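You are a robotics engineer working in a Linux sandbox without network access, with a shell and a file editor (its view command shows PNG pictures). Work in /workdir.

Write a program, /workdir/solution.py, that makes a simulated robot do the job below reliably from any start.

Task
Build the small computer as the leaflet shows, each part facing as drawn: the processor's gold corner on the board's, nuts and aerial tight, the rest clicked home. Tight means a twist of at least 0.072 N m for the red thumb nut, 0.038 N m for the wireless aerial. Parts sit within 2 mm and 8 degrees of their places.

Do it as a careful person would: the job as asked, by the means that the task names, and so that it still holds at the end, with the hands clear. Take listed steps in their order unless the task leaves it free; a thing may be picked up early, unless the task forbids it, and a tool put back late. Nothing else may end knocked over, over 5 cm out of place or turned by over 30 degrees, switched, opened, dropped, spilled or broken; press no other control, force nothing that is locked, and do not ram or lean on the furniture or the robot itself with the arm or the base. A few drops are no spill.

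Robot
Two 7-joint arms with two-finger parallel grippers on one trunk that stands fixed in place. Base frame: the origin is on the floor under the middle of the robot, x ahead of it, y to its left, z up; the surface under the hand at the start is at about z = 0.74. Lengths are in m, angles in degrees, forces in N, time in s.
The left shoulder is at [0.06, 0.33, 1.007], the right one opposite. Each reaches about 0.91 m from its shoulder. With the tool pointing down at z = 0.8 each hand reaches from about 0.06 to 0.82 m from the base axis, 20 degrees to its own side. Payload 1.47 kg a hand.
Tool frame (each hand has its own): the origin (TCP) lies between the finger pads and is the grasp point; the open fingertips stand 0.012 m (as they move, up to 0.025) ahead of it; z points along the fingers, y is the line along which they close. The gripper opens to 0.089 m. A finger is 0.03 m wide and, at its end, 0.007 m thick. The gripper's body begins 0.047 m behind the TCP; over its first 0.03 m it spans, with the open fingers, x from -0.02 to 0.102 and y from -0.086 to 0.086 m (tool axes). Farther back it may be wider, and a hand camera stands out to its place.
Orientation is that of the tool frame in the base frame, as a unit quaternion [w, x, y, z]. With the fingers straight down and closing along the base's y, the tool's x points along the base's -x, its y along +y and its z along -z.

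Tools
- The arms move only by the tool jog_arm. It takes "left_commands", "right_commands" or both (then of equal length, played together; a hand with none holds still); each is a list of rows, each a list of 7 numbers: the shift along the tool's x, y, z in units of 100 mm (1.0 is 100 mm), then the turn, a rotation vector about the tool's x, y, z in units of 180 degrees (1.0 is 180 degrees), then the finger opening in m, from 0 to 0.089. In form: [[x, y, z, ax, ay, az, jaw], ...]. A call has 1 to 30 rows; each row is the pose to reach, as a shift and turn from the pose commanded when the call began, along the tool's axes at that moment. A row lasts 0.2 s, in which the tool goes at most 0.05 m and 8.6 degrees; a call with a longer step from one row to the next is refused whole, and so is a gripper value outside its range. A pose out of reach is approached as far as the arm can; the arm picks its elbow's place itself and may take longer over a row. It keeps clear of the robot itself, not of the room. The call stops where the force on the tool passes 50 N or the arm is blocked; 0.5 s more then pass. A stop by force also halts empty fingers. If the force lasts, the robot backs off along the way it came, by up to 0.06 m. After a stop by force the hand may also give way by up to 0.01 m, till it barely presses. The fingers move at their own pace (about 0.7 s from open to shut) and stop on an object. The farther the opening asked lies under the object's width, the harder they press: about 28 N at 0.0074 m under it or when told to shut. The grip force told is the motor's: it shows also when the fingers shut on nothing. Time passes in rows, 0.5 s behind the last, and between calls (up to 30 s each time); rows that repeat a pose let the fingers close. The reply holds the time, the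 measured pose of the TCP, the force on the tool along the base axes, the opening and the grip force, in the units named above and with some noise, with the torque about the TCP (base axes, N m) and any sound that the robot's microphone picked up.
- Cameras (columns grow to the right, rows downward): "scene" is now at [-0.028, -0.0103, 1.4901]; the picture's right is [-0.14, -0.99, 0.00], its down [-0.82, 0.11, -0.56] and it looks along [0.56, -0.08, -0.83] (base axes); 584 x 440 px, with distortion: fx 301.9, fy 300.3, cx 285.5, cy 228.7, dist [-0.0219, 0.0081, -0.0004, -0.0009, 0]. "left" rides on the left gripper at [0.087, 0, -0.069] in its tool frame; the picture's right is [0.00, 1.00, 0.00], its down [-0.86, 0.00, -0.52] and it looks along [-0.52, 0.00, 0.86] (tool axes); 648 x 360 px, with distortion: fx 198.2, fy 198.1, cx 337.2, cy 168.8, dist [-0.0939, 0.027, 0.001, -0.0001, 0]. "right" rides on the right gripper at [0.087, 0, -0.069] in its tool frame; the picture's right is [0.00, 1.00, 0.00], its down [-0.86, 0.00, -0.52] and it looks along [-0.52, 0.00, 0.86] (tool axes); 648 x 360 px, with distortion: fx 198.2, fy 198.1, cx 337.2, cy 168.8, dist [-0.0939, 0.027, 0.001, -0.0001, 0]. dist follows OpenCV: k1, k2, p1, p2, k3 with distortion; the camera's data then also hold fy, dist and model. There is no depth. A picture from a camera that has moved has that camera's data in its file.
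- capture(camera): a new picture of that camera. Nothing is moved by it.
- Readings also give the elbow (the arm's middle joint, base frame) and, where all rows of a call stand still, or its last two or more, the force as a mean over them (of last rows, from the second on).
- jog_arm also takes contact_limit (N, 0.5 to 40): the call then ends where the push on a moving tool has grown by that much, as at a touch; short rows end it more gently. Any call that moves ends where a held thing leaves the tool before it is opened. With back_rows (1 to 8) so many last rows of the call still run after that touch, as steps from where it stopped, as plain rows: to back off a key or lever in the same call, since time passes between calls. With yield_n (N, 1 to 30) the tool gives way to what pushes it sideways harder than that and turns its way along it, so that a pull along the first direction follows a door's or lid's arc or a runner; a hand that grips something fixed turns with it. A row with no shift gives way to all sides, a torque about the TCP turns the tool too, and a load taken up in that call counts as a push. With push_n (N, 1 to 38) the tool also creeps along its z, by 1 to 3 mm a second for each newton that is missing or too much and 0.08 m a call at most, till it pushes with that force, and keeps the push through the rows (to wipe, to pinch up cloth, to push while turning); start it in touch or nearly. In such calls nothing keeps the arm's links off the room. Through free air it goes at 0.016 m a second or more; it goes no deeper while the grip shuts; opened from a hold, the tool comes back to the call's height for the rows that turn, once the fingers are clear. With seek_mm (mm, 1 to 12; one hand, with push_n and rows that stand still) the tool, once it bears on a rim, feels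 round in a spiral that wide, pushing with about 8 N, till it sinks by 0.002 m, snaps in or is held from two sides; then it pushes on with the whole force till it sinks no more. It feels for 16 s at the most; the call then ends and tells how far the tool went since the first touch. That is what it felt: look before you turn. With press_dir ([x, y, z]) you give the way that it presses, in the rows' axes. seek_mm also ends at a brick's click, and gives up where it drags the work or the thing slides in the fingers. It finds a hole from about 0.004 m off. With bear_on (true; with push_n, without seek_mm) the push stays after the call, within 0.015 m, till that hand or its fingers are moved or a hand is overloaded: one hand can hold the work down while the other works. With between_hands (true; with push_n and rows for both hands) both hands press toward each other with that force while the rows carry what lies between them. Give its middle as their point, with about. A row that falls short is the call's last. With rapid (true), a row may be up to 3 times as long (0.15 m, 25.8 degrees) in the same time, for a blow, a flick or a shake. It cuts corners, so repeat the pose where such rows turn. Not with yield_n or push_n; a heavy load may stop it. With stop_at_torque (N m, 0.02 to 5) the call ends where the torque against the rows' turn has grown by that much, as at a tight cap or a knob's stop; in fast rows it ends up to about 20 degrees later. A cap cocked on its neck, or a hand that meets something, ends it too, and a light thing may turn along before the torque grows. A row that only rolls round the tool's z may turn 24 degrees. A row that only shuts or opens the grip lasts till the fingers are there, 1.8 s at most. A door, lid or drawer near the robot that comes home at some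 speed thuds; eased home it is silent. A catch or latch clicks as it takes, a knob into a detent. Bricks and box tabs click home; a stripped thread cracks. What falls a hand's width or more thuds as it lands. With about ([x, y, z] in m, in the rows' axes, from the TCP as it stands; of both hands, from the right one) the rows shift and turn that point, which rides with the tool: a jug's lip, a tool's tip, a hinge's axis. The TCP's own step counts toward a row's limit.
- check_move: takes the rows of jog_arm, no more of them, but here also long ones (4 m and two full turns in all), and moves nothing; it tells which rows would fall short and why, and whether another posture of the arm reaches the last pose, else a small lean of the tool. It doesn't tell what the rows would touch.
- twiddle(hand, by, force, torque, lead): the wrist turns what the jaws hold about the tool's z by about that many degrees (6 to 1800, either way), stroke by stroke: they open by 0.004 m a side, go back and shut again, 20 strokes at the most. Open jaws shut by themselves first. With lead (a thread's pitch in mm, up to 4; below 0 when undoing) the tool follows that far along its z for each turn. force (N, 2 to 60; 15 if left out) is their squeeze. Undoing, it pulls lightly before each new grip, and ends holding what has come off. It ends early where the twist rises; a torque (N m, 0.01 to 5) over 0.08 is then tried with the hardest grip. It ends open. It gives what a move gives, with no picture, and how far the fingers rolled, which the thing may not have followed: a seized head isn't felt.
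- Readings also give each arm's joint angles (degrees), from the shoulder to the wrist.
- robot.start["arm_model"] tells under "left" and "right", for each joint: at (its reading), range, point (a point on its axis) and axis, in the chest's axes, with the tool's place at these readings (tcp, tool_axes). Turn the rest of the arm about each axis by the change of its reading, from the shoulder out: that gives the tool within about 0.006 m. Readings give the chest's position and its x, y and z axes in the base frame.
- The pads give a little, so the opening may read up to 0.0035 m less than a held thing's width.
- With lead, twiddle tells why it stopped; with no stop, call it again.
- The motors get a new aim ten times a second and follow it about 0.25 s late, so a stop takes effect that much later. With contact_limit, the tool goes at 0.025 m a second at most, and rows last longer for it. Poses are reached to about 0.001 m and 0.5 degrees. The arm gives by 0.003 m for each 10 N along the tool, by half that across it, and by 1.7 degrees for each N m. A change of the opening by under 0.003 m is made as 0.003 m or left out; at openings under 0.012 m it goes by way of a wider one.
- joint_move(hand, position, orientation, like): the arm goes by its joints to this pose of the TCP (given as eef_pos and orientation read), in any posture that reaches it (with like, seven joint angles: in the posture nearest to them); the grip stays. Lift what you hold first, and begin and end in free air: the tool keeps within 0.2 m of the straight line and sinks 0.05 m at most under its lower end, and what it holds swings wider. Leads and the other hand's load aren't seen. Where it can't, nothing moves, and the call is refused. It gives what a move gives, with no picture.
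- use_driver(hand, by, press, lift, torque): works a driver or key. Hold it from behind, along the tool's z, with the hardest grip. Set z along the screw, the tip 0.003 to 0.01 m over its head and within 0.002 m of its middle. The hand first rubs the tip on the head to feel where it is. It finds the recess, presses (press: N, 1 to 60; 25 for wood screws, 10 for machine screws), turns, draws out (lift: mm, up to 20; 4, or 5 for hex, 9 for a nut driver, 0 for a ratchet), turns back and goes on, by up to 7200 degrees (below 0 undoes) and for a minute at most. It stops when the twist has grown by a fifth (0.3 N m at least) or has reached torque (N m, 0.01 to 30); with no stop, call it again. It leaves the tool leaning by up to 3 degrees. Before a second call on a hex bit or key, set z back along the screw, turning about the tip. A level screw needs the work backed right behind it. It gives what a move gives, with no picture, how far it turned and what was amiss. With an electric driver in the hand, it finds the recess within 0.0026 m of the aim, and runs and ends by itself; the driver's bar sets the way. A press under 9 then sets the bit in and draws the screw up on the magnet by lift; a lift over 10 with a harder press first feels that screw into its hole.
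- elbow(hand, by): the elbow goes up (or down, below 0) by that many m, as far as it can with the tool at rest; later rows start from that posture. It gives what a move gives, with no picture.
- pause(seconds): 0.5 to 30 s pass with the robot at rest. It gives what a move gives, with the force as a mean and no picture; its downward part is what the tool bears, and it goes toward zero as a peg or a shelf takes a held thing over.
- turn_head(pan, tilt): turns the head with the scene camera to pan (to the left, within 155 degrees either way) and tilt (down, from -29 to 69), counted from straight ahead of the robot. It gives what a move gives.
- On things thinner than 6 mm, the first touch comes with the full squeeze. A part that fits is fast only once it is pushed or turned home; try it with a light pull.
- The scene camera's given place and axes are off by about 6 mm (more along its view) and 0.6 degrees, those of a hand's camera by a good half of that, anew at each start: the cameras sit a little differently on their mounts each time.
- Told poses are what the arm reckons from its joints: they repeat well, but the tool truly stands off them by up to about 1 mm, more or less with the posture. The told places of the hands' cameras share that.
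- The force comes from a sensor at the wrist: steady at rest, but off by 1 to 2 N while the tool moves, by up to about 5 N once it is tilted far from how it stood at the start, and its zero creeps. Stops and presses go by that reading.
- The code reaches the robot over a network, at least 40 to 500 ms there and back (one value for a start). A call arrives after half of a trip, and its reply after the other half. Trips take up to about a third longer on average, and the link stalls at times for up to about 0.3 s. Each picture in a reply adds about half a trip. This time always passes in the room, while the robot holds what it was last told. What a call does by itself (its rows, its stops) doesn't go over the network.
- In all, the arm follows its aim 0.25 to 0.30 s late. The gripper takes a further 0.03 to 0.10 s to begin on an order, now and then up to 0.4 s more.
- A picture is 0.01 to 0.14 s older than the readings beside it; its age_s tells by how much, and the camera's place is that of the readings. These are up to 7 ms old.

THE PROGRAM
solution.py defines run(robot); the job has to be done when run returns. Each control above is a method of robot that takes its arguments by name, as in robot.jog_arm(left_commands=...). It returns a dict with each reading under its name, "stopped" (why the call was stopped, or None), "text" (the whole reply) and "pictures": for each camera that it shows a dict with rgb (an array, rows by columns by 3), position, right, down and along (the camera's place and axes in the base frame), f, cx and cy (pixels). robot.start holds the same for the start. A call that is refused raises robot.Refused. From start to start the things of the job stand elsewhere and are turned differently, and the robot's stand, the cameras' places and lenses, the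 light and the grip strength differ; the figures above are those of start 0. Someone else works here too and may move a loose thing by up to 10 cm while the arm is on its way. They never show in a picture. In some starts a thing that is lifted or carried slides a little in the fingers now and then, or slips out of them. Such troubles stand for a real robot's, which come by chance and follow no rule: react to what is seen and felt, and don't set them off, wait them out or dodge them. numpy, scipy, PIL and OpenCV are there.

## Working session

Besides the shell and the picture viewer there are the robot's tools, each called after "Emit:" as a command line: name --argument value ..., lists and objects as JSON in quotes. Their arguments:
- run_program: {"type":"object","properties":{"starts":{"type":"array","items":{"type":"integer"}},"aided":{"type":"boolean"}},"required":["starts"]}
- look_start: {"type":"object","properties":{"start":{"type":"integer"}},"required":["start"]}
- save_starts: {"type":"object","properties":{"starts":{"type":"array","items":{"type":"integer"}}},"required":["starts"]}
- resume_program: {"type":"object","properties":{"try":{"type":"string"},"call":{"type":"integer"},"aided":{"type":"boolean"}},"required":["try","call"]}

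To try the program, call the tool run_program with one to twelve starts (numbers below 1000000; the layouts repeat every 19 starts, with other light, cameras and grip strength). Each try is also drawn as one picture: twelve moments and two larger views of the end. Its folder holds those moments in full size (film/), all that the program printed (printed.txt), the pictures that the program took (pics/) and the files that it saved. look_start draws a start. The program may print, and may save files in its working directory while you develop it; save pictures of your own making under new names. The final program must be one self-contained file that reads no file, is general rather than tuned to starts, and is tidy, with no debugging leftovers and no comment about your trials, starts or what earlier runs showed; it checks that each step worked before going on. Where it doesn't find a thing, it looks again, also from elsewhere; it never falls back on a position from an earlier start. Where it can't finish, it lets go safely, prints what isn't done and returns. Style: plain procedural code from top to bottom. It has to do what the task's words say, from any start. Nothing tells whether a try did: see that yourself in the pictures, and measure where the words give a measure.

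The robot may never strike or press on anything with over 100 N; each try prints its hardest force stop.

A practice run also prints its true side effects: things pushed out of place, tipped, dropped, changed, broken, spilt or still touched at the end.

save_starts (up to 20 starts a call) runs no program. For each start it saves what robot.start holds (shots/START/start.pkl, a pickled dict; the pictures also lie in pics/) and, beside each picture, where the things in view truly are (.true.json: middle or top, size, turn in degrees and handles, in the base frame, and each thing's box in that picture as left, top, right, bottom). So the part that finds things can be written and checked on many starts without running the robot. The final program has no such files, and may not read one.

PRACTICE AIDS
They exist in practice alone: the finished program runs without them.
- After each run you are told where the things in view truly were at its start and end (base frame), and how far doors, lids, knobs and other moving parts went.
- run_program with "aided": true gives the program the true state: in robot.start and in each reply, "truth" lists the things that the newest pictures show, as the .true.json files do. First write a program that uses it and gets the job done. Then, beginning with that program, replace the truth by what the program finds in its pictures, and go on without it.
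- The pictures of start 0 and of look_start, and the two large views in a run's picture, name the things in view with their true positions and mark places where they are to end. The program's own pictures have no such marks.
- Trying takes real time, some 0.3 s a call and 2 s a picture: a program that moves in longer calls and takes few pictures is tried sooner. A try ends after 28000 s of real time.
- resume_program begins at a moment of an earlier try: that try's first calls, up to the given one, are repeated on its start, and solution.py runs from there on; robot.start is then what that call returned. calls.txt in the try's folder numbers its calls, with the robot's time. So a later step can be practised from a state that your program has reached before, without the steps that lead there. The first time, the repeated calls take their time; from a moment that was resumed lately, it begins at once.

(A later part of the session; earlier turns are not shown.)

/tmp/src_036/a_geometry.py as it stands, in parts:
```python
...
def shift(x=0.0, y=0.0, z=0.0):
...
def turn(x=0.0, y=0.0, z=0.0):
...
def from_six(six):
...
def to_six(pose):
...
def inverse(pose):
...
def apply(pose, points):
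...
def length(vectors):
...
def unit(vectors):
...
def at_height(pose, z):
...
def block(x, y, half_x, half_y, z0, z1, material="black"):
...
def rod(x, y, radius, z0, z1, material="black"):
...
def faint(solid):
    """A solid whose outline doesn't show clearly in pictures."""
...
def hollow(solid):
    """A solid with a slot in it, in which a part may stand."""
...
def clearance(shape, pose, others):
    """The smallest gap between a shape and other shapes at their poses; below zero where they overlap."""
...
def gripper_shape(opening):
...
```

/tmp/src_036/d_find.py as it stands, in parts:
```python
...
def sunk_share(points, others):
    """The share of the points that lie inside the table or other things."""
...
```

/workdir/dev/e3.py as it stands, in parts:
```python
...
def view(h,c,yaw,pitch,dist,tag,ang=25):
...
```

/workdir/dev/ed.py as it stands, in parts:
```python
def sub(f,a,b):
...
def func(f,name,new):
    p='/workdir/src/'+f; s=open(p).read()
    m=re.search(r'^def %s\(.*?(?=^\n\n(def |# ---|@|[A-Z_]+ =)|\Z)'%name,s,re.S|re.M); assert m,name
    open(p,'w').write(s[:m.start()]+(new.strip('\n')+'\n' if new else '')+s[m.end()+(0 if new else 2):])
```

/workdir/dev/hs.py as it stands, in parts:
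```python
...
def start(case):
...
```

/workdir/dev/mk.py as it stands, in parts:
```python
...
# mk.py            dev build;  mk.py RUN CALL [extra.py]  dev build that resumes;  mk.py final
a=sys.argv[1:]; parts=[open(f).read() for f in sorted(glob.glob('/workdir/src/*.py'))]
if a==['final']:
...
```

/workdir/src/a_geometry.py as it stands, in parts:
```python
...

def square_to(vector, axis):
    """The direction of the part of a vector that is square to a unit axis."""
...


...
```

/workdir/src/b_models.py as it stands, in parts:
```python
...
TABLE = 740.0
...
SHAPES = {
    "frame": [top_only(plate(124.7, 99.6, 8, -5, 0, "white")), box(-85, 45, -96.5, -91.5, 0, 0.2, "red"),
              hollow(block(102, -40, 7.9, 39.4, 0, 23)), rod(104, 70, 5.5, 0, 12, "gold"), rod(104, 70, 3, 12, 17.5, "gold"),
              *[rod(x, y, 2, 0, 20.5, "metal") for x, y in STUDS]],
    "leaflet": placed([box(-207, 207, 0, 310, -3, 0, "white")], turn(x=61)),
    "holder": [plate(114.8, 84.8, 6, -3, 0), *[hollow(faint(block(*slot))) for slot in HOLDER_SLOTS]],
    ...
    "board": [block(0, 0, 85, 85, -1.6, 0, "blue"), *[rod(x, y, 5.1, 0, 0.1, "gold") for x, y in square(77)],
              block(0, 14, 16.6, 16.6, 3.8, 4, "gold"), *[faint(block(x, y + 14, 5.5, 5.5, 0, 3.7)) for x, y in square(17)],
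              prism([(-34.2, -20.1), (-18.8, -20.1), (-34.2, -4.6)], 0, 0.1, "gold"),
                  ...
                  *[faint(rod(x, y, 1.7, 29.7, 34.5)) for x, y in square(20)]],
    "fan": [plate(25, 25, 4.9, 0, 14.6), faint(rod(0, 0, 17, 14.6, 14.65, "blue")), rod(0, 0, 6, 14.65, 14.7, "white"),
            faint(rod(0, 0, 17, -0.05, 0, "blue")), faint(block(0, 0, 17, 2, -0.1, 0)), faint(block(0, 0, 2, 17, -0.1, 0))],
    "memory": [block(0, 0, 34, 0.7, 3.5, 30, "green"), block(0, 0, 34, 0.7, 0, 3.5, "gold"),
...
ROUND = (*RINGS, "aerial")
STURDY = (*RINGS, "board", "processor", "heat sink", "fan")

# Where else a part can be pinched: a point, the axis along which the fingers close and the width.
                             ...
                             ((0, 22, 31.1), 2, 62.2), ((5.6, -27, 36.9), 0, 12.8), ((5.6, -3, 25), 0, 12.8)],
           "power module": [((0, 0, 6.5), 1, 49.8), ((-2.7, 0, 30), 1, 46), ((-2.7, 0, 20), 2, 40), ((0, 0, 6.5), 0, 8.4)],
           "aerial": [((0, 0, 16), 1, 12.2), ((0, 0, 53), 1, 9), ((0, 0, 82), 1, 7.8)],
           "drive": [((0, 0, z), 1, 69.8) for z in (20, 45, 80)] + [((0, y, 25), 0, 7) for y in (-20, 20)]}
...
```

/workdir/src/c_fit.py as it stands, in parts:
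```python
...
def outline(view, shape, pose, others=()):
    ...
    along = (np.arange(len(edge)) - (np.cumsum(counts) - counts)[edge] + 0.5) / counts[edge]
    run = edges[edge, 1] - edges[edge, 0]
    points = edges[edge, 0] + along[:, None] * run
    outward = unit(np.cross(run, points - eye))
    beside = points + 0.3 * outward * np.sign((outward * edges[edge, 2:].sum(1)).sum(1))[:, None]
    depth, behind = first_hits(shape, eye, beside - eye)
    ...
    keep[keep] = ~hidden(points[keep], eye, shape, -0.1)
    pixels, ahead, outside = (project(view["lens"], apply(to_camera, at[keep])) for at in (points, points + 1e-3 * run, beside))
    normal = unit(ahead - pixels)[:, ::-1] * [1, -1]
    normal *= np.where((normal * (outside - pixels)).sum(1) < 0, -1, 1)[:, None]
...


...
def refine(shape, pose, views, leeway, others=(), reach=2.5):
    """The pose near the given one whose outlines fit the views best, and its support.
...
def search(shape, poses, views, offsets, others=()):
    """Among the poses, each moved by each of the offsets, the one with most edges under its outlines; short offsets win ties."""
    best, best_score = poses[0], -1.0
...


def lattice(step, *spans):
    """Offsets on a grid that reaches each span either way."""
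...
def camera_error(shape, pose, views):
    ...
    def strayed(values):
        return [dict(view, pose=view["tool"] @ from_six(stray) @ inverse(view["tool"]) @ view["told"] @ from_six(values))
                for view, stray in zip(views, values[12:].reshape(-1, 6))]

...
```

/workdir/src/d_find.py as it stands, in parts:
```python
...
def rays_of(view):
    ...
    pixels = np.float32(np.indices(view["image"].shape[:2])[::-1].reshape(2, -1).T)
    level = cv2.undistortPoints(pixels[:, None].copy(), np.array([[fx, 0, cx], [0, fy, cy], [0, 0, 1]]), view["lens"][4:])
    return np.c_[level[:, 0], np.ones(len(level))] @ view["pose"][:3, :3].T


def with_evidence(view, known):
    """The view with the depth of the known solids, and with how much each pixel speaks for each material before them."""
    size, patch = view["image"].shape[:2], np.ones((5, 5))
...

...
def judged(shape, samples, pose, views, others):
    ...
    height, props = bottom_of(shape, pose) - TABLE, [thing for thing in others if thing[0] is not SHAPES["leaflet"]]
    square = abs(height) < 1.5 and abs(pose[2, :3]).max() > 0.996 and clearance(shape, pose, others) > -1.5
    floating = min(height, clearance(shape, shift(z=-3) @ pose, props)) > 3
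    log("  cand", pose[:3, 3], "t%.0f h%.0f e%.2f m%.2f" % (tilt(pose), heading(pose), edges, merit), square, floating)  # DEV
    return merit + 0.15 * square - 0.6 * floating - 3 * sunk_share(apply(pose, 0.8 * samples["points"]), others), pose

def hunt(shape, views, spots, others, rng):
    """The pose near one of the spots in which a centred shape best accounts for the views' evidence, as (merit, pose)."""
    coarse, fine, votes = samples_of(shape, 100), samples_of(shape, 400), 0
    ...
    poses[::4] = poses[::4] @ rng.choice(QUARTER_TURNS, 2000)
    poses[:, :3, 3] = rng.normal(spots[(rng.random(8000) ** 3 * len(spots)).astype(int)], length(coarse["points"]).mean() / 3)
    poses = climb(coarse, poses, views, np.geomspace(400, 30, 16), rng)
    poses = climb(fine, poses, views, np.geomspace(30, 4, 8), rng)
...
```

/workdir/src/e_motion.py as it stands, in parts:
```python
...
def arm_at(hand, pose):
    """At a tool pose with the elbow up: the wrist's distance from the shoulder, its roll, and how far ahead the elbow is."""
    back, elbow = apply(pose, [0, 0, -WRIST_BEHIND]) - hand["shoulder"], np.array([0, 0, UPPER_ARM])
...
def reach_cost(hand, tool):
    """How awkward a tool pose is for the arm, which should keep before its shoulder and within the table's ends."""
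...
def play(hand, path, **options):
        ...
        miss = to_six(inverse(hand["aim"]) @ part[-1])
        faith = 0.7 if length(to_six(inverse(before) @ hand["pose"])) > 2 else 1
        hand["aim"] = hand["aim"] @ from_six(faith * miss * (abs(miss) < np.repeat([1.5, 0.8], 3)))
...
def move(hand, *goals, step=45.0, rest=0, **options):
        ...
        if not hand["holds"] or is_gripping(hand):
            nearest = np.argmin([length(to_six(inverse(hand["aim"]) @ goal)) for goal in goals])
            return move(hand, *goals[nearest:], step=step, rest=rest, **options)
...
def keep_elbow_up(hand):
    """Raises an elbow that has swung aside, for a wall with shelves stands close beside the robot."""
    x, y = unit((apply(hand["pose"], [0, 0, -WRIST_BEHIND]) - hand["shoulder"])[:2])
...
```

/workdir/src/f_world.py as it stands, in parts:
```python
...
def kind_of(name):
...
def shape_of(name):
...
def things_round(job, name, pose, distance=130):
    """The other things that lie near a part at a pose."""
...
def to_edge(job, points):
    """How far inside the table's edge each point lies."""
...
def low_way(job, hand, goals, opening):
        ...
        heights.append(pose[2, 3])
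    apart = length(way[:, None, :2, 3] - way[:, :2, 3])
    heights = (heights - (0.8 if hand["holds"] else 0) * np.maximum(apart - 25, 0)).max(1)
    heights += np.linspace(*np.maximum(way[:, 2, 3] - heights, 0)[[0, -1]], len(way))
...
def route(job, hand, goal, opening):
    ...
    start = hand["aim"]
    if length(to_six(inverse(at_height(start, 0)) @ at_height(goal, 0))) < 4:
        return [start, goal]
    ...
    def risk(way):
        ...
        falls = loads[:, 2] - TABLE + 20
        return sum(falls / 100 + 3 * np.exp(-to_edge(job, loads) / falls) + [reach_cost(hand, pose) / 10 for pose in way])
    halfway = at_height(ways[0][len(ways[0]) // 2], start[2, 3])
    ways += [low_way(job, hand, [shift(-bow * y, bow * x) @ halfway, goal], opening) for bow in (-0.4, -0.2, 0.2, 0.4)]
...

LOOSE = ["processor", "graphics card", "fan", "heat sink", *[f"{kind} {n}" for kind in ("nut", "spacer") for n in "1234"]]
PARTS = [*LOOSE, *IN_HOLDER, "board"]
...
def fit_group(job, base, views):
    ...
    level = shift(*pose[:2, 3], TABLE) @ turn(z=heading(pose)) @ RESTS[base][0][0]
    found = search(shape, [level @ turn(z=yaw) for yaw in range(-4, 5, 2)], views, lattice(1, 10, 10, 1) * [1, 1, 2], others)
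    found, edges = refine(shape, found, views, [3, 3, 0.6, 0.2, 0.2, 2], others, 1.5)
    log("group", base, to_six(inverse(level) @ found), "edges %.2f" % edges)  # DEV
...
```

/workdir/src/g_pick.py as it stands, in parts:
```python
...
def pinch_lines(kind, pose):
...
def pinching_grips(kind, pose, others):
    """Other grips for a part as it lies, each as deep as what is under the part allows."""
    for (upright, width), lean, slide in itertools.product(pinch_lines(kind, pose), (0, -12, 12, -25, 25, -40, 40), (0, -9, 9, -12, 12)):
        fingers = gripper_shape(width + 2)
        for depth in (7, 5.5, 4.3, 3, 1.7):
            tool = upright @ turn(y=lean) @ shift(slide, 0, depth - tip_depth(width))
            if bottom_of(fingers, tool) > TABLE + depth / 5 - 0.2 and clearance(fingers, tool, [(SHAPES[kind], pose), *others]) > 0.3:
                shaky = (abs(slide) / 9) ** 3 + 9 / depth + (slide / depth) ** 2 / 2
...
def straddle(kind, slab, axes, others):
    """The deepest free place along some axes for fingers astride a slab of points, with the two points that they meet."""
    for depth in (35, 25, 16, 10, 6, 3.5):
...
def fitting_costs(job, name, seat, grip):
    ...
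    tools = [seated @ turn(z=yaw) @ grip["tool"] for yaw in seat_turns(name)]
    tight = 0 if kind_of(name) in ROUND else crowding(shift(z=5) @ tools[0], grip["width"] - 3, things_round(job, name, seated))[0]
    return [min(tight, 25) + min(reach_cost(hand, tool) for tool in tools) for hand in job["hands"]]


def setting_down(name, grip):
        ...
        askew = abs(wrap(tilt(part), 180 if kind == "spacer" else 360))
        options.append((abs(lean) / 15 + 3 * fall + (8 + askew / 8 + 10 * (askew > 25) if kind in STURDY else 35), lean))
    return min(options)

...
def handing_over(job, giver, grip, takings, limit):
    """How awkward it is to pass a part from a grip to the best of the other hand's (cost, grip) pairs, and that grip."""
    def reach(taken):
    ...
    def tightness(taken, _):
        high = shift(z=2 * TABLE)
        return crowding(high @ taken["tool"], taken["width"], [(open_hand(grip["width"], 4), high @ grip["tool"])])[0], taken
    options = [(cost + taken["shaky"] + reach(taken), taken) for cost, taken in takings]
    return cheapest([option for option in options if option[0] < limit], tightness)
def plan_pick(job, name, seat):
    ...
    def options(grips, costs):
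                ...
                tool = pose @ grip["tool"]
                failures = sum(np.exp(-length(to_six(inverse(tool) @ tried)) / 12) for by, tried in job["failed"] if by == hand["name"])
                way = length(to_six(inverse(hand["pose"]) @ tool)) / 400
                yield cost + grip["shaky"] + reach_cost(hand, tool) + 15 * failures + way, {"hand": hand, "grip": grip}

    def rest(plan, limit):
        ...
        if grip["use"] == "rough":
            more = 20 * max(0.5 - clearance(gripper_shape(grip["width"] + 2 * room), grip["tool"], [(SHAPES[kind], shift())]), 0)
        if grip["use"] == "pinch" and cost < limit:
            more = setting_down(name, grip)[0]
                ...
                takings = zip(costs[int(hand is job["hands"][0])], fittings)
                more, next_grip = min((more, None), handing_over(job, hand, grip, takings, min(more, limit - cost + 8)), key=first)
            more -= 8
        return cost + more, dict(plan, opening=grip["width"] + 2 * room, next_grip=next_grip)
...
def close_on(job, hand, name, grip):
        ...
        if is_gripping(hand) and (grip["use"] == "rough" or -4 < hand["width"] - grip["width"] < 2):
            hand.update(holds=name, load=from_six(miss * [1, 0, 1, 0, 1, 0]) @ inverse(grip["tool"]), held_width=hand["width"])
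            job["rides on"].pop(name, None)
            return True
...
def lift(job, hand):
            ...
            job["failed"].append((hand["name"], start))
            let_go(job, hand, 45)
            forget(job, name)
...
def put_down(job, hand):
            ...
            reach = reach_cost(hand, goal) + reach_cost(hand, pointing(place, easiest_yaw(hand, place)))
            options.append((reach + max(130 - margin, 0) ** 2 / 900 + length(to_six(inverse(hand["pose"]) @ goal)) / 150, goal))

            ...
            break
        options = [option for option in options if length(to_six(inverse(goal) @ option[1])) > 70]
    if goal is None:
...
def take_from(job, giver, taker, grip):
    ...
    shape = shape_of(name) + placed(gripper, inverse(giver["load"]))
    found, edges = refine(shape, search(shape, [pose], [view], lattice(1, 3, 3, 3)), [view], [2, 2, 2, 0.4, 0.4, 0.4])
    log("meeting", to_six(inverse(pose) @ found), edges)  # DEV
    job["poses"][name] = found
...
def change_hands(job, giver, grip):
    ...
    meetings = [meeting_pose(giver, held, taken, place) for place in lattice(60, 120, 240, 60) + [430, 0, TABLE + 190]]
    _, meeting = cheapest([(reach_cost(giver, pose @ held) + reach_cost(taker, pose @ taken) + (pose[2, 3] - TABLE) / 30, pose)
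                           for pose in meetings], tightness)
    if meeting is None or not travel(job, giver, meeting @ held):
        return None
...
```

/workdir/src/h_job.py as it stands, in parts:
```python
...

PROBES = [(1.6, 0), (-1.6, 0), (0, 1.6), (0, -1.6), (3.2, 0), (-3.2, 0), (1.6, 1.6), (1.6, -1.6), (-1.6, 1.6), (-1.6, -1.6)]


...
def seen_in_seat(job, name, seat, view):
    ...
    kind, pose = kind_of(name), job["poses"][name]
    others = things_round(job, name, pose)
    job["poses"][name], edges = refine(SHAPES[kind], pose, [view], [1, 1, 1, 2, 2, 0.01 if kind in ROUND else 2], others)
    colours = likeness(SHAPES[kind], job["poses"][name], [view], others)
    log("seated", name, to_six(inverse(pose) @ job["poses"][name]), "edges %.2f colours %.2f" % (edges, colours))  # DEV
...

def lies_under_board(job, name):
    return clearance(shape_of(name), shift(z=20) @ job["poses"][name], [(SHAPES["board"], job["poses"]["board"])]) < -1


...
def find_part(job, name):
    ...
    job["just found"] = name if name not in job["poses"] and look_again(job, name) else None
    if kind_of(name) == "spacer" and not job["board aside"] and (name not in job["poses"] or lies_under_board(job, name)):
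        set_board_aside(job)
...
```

```bash
cd /workdir/dev; cp -r ../src /tmp/src_pre_tidy; cat > /tmp/e5.py <<'EOF'
from ed import *
A,B,C,D,E,F,G,H='a_geometry.py b_models.py c_fit.py d_find.py e_motion.py f_world.py g_pick.py h_job.py'.split()
def rename(f,name,a,b):
    p='/workdir/src/'+f; s=open(p).read()
    m=re.search(r'^def %s\(.*?(?=^\n\n(def |# ---|@|[A-Z_]+ =)|\Z)'%name,s,re.S|re.M)
    body=re.sub(r'(?<![a-z"] )(?<!")\b%s\b(?!\()|(?<=in )%s\b|(?<=  )%s\b'%(a,a,a),b,m[0])
    open(p,'w').write(s[:m.start()]+body+s[m.end():])
func(A,'prism','''
def prism(polygon, low, high, material):
    """A convex solid over a counter-clockwise polygon."""
    polygon = np.array(polygon, float)
    count = len(polygon)
    foot, top = np.c_[polygon, [low] * count], np.c_[polygon, [high] * count]
    up = np.tile([0.0, 0.0, 1.0], (count, 1))
    sides = unit(np.cross(np.roll(foot, -1, 0) - foot, up))
    edges = np.vstack([np.stack([foot, np.roll(foot, -1, 0), sides, -up], 1),
                       np.stack([top, np.roll(top, -1, 0), sides, up], 1),
                       np.stack([foot, top, sides, np.roll(sides, 1, 0)], 1)])
    corners = np.vstack([foot, top])
    return {"edges": edges, "corners": corners, "material": material, "outlined": True,
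            "middle": corners.mean(0), "radius": length(corners - corners.mean(0)).max(),
            "normals": np.vstack([sides, up[0], -up[0]]), "limits": np.r_[(sides * foot).sum(1), high, -low]}
''')
sub(B,'''              hollow(block(102, -40, 7.9, 39.4, 0, 23)), rod(104, 70, 5.5, 0, 12, "gold"), rod(104, 70, 3, 12, 17.5, "gold"),
''','''              hollow(block(102, -40, 7.9, 39.4, 0, 23)),
              rod(104, 70, 5.5, 0, 12, "gold"), rod(104, 70, 3, 12, 17.5, "gold"),
''')
sub(B,'"gold"), *[faint(block(x, y + 14,','"gold"),\n              *[faint(block(x, y + 14,')
sub(B,'"blue")), faint(block(0, 0, 17, 2,','"blue")),\n            faint(block(0, 0, 17, 2,')
sub(B,'((-2.7, 0, 30), 1, 46), ((-2.7, 0, 20), 2, 40),','((-2.7, 0, 30), 1, 46),\n                            ((-2.7, 0, 20), 2, 40),')
sub(C,'''    run = edges[edge, 1] - edges[edge, 0]
    points = edges[edge, 0] + along[:, None] * run
    outward = unit(np.cross(run, points - eye))
''','''    course = edges[edge, 1] - edges[edge, 0]
    points = edges[edge, 0] + along[:, None] * course
    outward = unit(np.cross(course, points - eye))
''')
sub(C,'at[keep])) for at in (points, points + 1e-3 * run, beside))','at[keep]))\n                              for at in (points, points + 1e-3 * course, beside))')
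sub(C,'"""Among the poses, each moved by each of the offsets, the one with most edges under its outlines; short offsets win ties."""','"""Among the poses, each moved by each offset, the one with most edges under its outlines; short offsets win ties."""'.replace('Among the poses, each moved by each offset,','Of the poses, each moved by each offset,'))
sub(C,'''        return [dict(view, pose=view["tool"] @ from_six(stray) @ inverse(view["tool"]) @ view["told"] @ from_six(values))
''','''        error = from_six(values)
        return [dict(view, pose=view["tool"] @ from_six(stray) @ inverse(view["tool"]) @ view["told"] @ error)
''')
sub(D,'''    level = cv2.undistortPoints(pixels[:, None].copy(), np.array([[fx, 0, cx], [0, fy, cy], [0, 0, 1]]), view["lens"][4:])
''','''    matrix = np.array([[fx, 0, cx], [0, fy, cy], [0, 0, 1]])
    level = cv2.undistortPoints(pixels[:, None].copy(), matrix, view["lens"][4:])
''')
sub(D,'"""The view with the depth of the known solids, and with how much each pixel speaks for each material before them."""','"""The view with the depth of the known solids, and how much each pixel speaks for each material before them."""')
sub(D,'''"""The pose near one of the spots in which a centred shape best accounts for the views' evidence, as (merit, pose)."""''','''"""The pose near one of the spots in which a centred shape best fits the views' evidence, as (merit, pose)."""''')
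sub(D,'''    poses[:, :3, 3] = rng.normal(spots[(rng.random(8000) ** 3 * len(spots)).astype(int)], length(coarse["points"]).mean() / 3)
''','''    places = spots[(rng.random(8000) ** 3 * len(spots)).astype(int)]
    poses[:, :3, 3] = rng.normal(places, length(coarse["points"]).mean() / 3)
''')
sub(D,'    square = abs(height)','    squarely = abs(height)'); sub(D,'merit), square, floating)','merit), squarely, floating)')
sub(D,'''    return merit + 0.15 * square - 0.6 * floating - 3 * sunk_share(apply(pose, 0.8 * samples["points"]), others), pose''','''    sunk = sunk_share(apply(pose, 0.8 * samples["points"]), others)
    return merit + 0.15 * squarely - 0.6 * floating - 3 * sunk, pose''')
sub(E,'''"""At a tool pose with the elbow up: the wrist's distance from the shoulder, its roll, and how far ahead the elbow is."""''','''"""At a tool pose with the elbow up: the wrist's distance from the shoulder, its roll, and the elbow's x."""''')
sub(E,'"""Raises an elbow that has swung aside, for a wall with shelves stands close beside the robot."""','"""Raises an elbow that has swung aside, to keep it clear of the room."""')
sub(F,'''        return sum(falls / 100 + 3 * np.exp(-to_edge(job, loads) / falls) + [reach_cost(hand, pose) / 10 for pose in way])
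''','''        reach = sum(reach_cost(hand, pose) for pose in way)
        return sum(falls / 100 + 3 * np.exp(-to_edge(job, loads) / falls)) + reach / 10
''')
sub(F,'"heat sink", *[f"{kind} {n}"','"heat sink",\n         *[f"{kind} {n}"')
sub(F,'''    found = search(shape, [level @ turn(z=yaw) for yaw in range(-4, 5, 2)], views, lattice(1, 10, 10, 1) * [1, 1, 2], others)
''','''    turned = [level @ turn(z=yaw) for yaw in range(-4, 5, 2)]
    found = search(shape, turned, views, lattice(1, 10, 10, 1) * [1, 1, 2], others)
''')
sub(G,'''    for (upright, width), lean, slide in itertools.product(pinch_lines(kind, pose), (0, -12, 12, -25, 25, -40, 40), (0, -9, 9, -12, 12)):
''','''    leans, slides, things = (0, -12, 12, -25, 25, -40, 40), (0, -9, 9, -12, 12), [(SHAPES[kind], pose), *others]
    for (upright, width), lean, slide in itertools.product(pinch_lines(kind, pose), leans, slides):
''')
sub(G,'clearance(fingers, tool, [(SHAPES[kind], pose), *others]) > 0.3','clearance(fingers, tool, things) > 0.3')
sub(G,'"""The deepest free place along some axes for fingers astride a slab of points, with the two points that they meet."""','"""The deepest free place, if any, for fingers astride a slab of points: their tips, depth and the span between."""')
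sub(G,'''    tight = 0 if kind_of(name) in ROUND else crowding(shift(z=5) @ tools[0], grip["width"] - 3, things_round(job, name, seated))[0]
''','''    tight = 0
    if kind_of(name) not in ROUND:
        tight, _ = crowding(shift(z=5) @ tools[0], grip["width"] - 3, things_round(job, name, seated))
''')
sub(G,'''        options.append((abs(lean) / 15 + 3 * fall + (8 + askew / 8 + 10 * (askew > 25) if kind in STURDY else 35), lean))
''','''        work_left = 8 + askew / 8 + 10 * (askew > 25) if kind in STURDY else 35
        options.append((abs(lean) / 15 + 3 * fall + work_left, lean))
''')
sub(G,'''"""How awkward it is to pass a part from a grip to the best of the other hand's (cost, grip) pairs, and that grip."""''','''"""Of the other hand's (cost, grip) pairs, the best one to pass a part to from a grip, with the whole cost."""''')
sub(G,'''        return crowding(high @ taken["tool"], taken["width"], [(open_hand(grip["width"], 4), high @ grip["tool"])])[0], taken
''','''        giving = (open_hand(grip["width"], 4), high @ grip["tool"])
        return crowding(high @ taken["tool"], taken["width"], [giving])[0], taken
''')
sub(G,'''                failures = sum(np.exp(-length(to_six(inverse(tool) @ tried)) / 12) for by, tried in job["failed"] if by == hand["name"])
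                way = length(to_six(inverse(hand["pose"]) @ tool)) / 400
''','''                failures = sum(np.exp(-apart(tool, tried) / 12) for by, tried in job["failed"] if by == hand["name"])
                way = apart(hand["pose"], tool) / 400
''')
sub(G,'''            more = 20 * max(0.5 - clearance(gripper_shape(grip["width"] + 2 * room), grip["tool"], [(SHAPES[kind], shift())]), 0)
''','''            gap = clearance(gripper_shape(grip["width"] + 2 * room), grip["tool"], [(SHAPES[kind], shift())])
            more = 20 * max(0.5 - gap, 0)
''')
sub(G,'''                more, next_grip = min((more, None), handing_over(job, hand, grip, takings, min(more, limit - cost + 8)), key=first)
''','''                handover = handing_over(job, hand, grip, takings, min(more, limit - cost + 8))
                more, next_grip = min((more, None), handover, key=first)
''')
sub(G,'''            hand.update(holds=name, load=from_six(miss * [1, 0, 1, 0, 1, 0]) @ inverse(grip["tool"]), held_width=hand["width"])
''','''            load = from_six(miss * [1, 0, 1, 0, 1, 0]) @ inverse(grip["tool"])
            hand.update(holds=name, load=load, held_width=hand["width"])
''')
sub(G,'+ length(to_six(inverse(hand["pose"]) @ goal)) / 150','+ apart(hand["pose"], goal) / 150')
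sub(G,'if length(to_six(inverse(goal) @ option[1])) > 70','if apart(goal, option[1]) > 70')
sub(G,'''    _, meeting = cheapest([(reach_cost(giver, pose @ held) + reach_cost(taker, pose @ taken) + (pose[2, 3] - TABLE) / 30, pose)
                           for pose in meetings], tightness)
''','''    costs = [reach_cost(giver, pose @ held) + reach_cost(taker, pose @ taken) + (pose[2, 3] - TABLE) / 30
             for pose in meetings]
    _, meeting = cheapest(zip(costs, meetings), tightness)
''')
sub(G,'    found, edges = refine(shape, search(shape, [pose], [view], lattice(1, 3, 3, 3))','    found, _ = refine(shape, search(shape, [pose], [view], lattice(1, 3, 3, 3))')
sub(G,'to_six(inverse(pose) @ found), edges)  # DEV','to_six(inverse(pose) @ found), _)  # DEV')
sub(H,'(3.2, 0), (-3.2, 0), (1.6, 1.6)','(3.2, 0), (-3.2, 0),\n          (1.6, 1.6)')
sub(H,'''    others = things_round(job, name, pose)
    job["poses"][name], edges = refine(SHAPES[kind], pose, [view], [1, 1, 1, 2, 2, 0.01 if kind in ROUND else 2], others)
''','''    others, leeway = things_round(job, name, pose), [1, 1, 1, 2, 2, 0.01 if kind in ROUND else 2]
    job["poses"][name], edges = refine(SHAPES[kind], pose, [view], leeway, others)
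''')
sub(H,'''def lies_under_board(job, name):
    return clearance(shape_of(name), shift(z=20) @ job["poses"][name], [(SHAPES["board"], job["poses"]["board"])]) < -1
''','''def may_lie_under_board(job, name):
    board = (SHAPES["board"], job["poses"]["board"])
    return name not in job["poses"] or clearance(shape_of(name), shift(z=20) @ job["poses"][name], [board]) < -1
''')
sub(H,'(name not in job["poses"] or lies_under_board(job, name)):','may_lie_under_board(job, name):')
sub(A,'def square_to(','''def apart(pose, other):
    """How far two poses differ, with a degree counted as a millimetre."""
    return length(to_six(inverse(pose) @ other))


def square_to(''')
sub(E,'length(to_six(inverse(before) @ hand["pose"])) > 2','apart(before, hand["pose"]) > 2')
sub(E,'[length(to_six(inverse(hand["aim"]) @ goal)) for','[apart(hand["aim"], goal) for')
sub(F,'length(to_six(inverse(at_height(start, 0)) @ at_height(goal, 0))) < 4','apart(at_height(start, 0), at_height(goal, 0)) < 4')
sub(F,'    apart = length(way','    distances = length(way'); sub(F,'np.maximum(apart - 25','np.maximum(distances - 25')
for f in (G,H):
    p='/workdir/src/'+f; s=open(p).read(); open(p,'w').write(s.replace('let_go(job, ','let_go('))
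EOF
PYTHONPATH=. python3 /tmp/e5.py; cd ..; cat > dev/lint.py <<'EOF'
import ast,re,collections,builtins,sys
s=open(sys.argv[1]).read(); t=ast.parse(s)
names=[n.name for n in t.body if isinstance(n,ast.FunctionDef)]+[x.id for n in t.body if isinstance(n,ast.Assign) for tt in n.targets for x in ast.walk(tt) if isinstance(x,ast.Name)]
use=collections.Counter(n.id for n in ast.walk(t) if isinstance(n,ast.Name) and isinstance(n.ctx,ast.Load))
print('unused',[n for n in names if not use[n]])
glob=set(names)|set(dir(builtins))|{'np','cv2','Rotation','contextlib','functools','itertools'}
for f in t.body:
    if isinstance(f,ast.FunctionDef):
        st={n.id for n in ast.walk(f) if isinstance(n,ast.Name) and isinstance(n.ctx,ast.Store)}|{a.arg for a in ast.walk(f) if isinstance(a,ast.arg)}|{n.name for n in ast.walk(f) if isinstance(n,ast.FunctionDef) and n is not f}
        ld={n.id for n in ast.walk(f) if isinstance(n,ast.Name) and isinstance(n.ctx,ast.Load)}
        if st-ld-{'_'}: print(f.name,'unused local',st-ld-{'_'})
        if ld-st-glob: print(f.name,'undefined',ld-st-glob)
        if st&set(names): print(f.name,'shadows',st&set(names))
for l in s.splitlines():
    if len(l)>120: print('long',l)
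EOF
python3 dev/mk.py final; python3 dev/lint.py solution.py; python3 dev/mk.py
```

```text
2115 lines
unused ['run']
2197 lines
```

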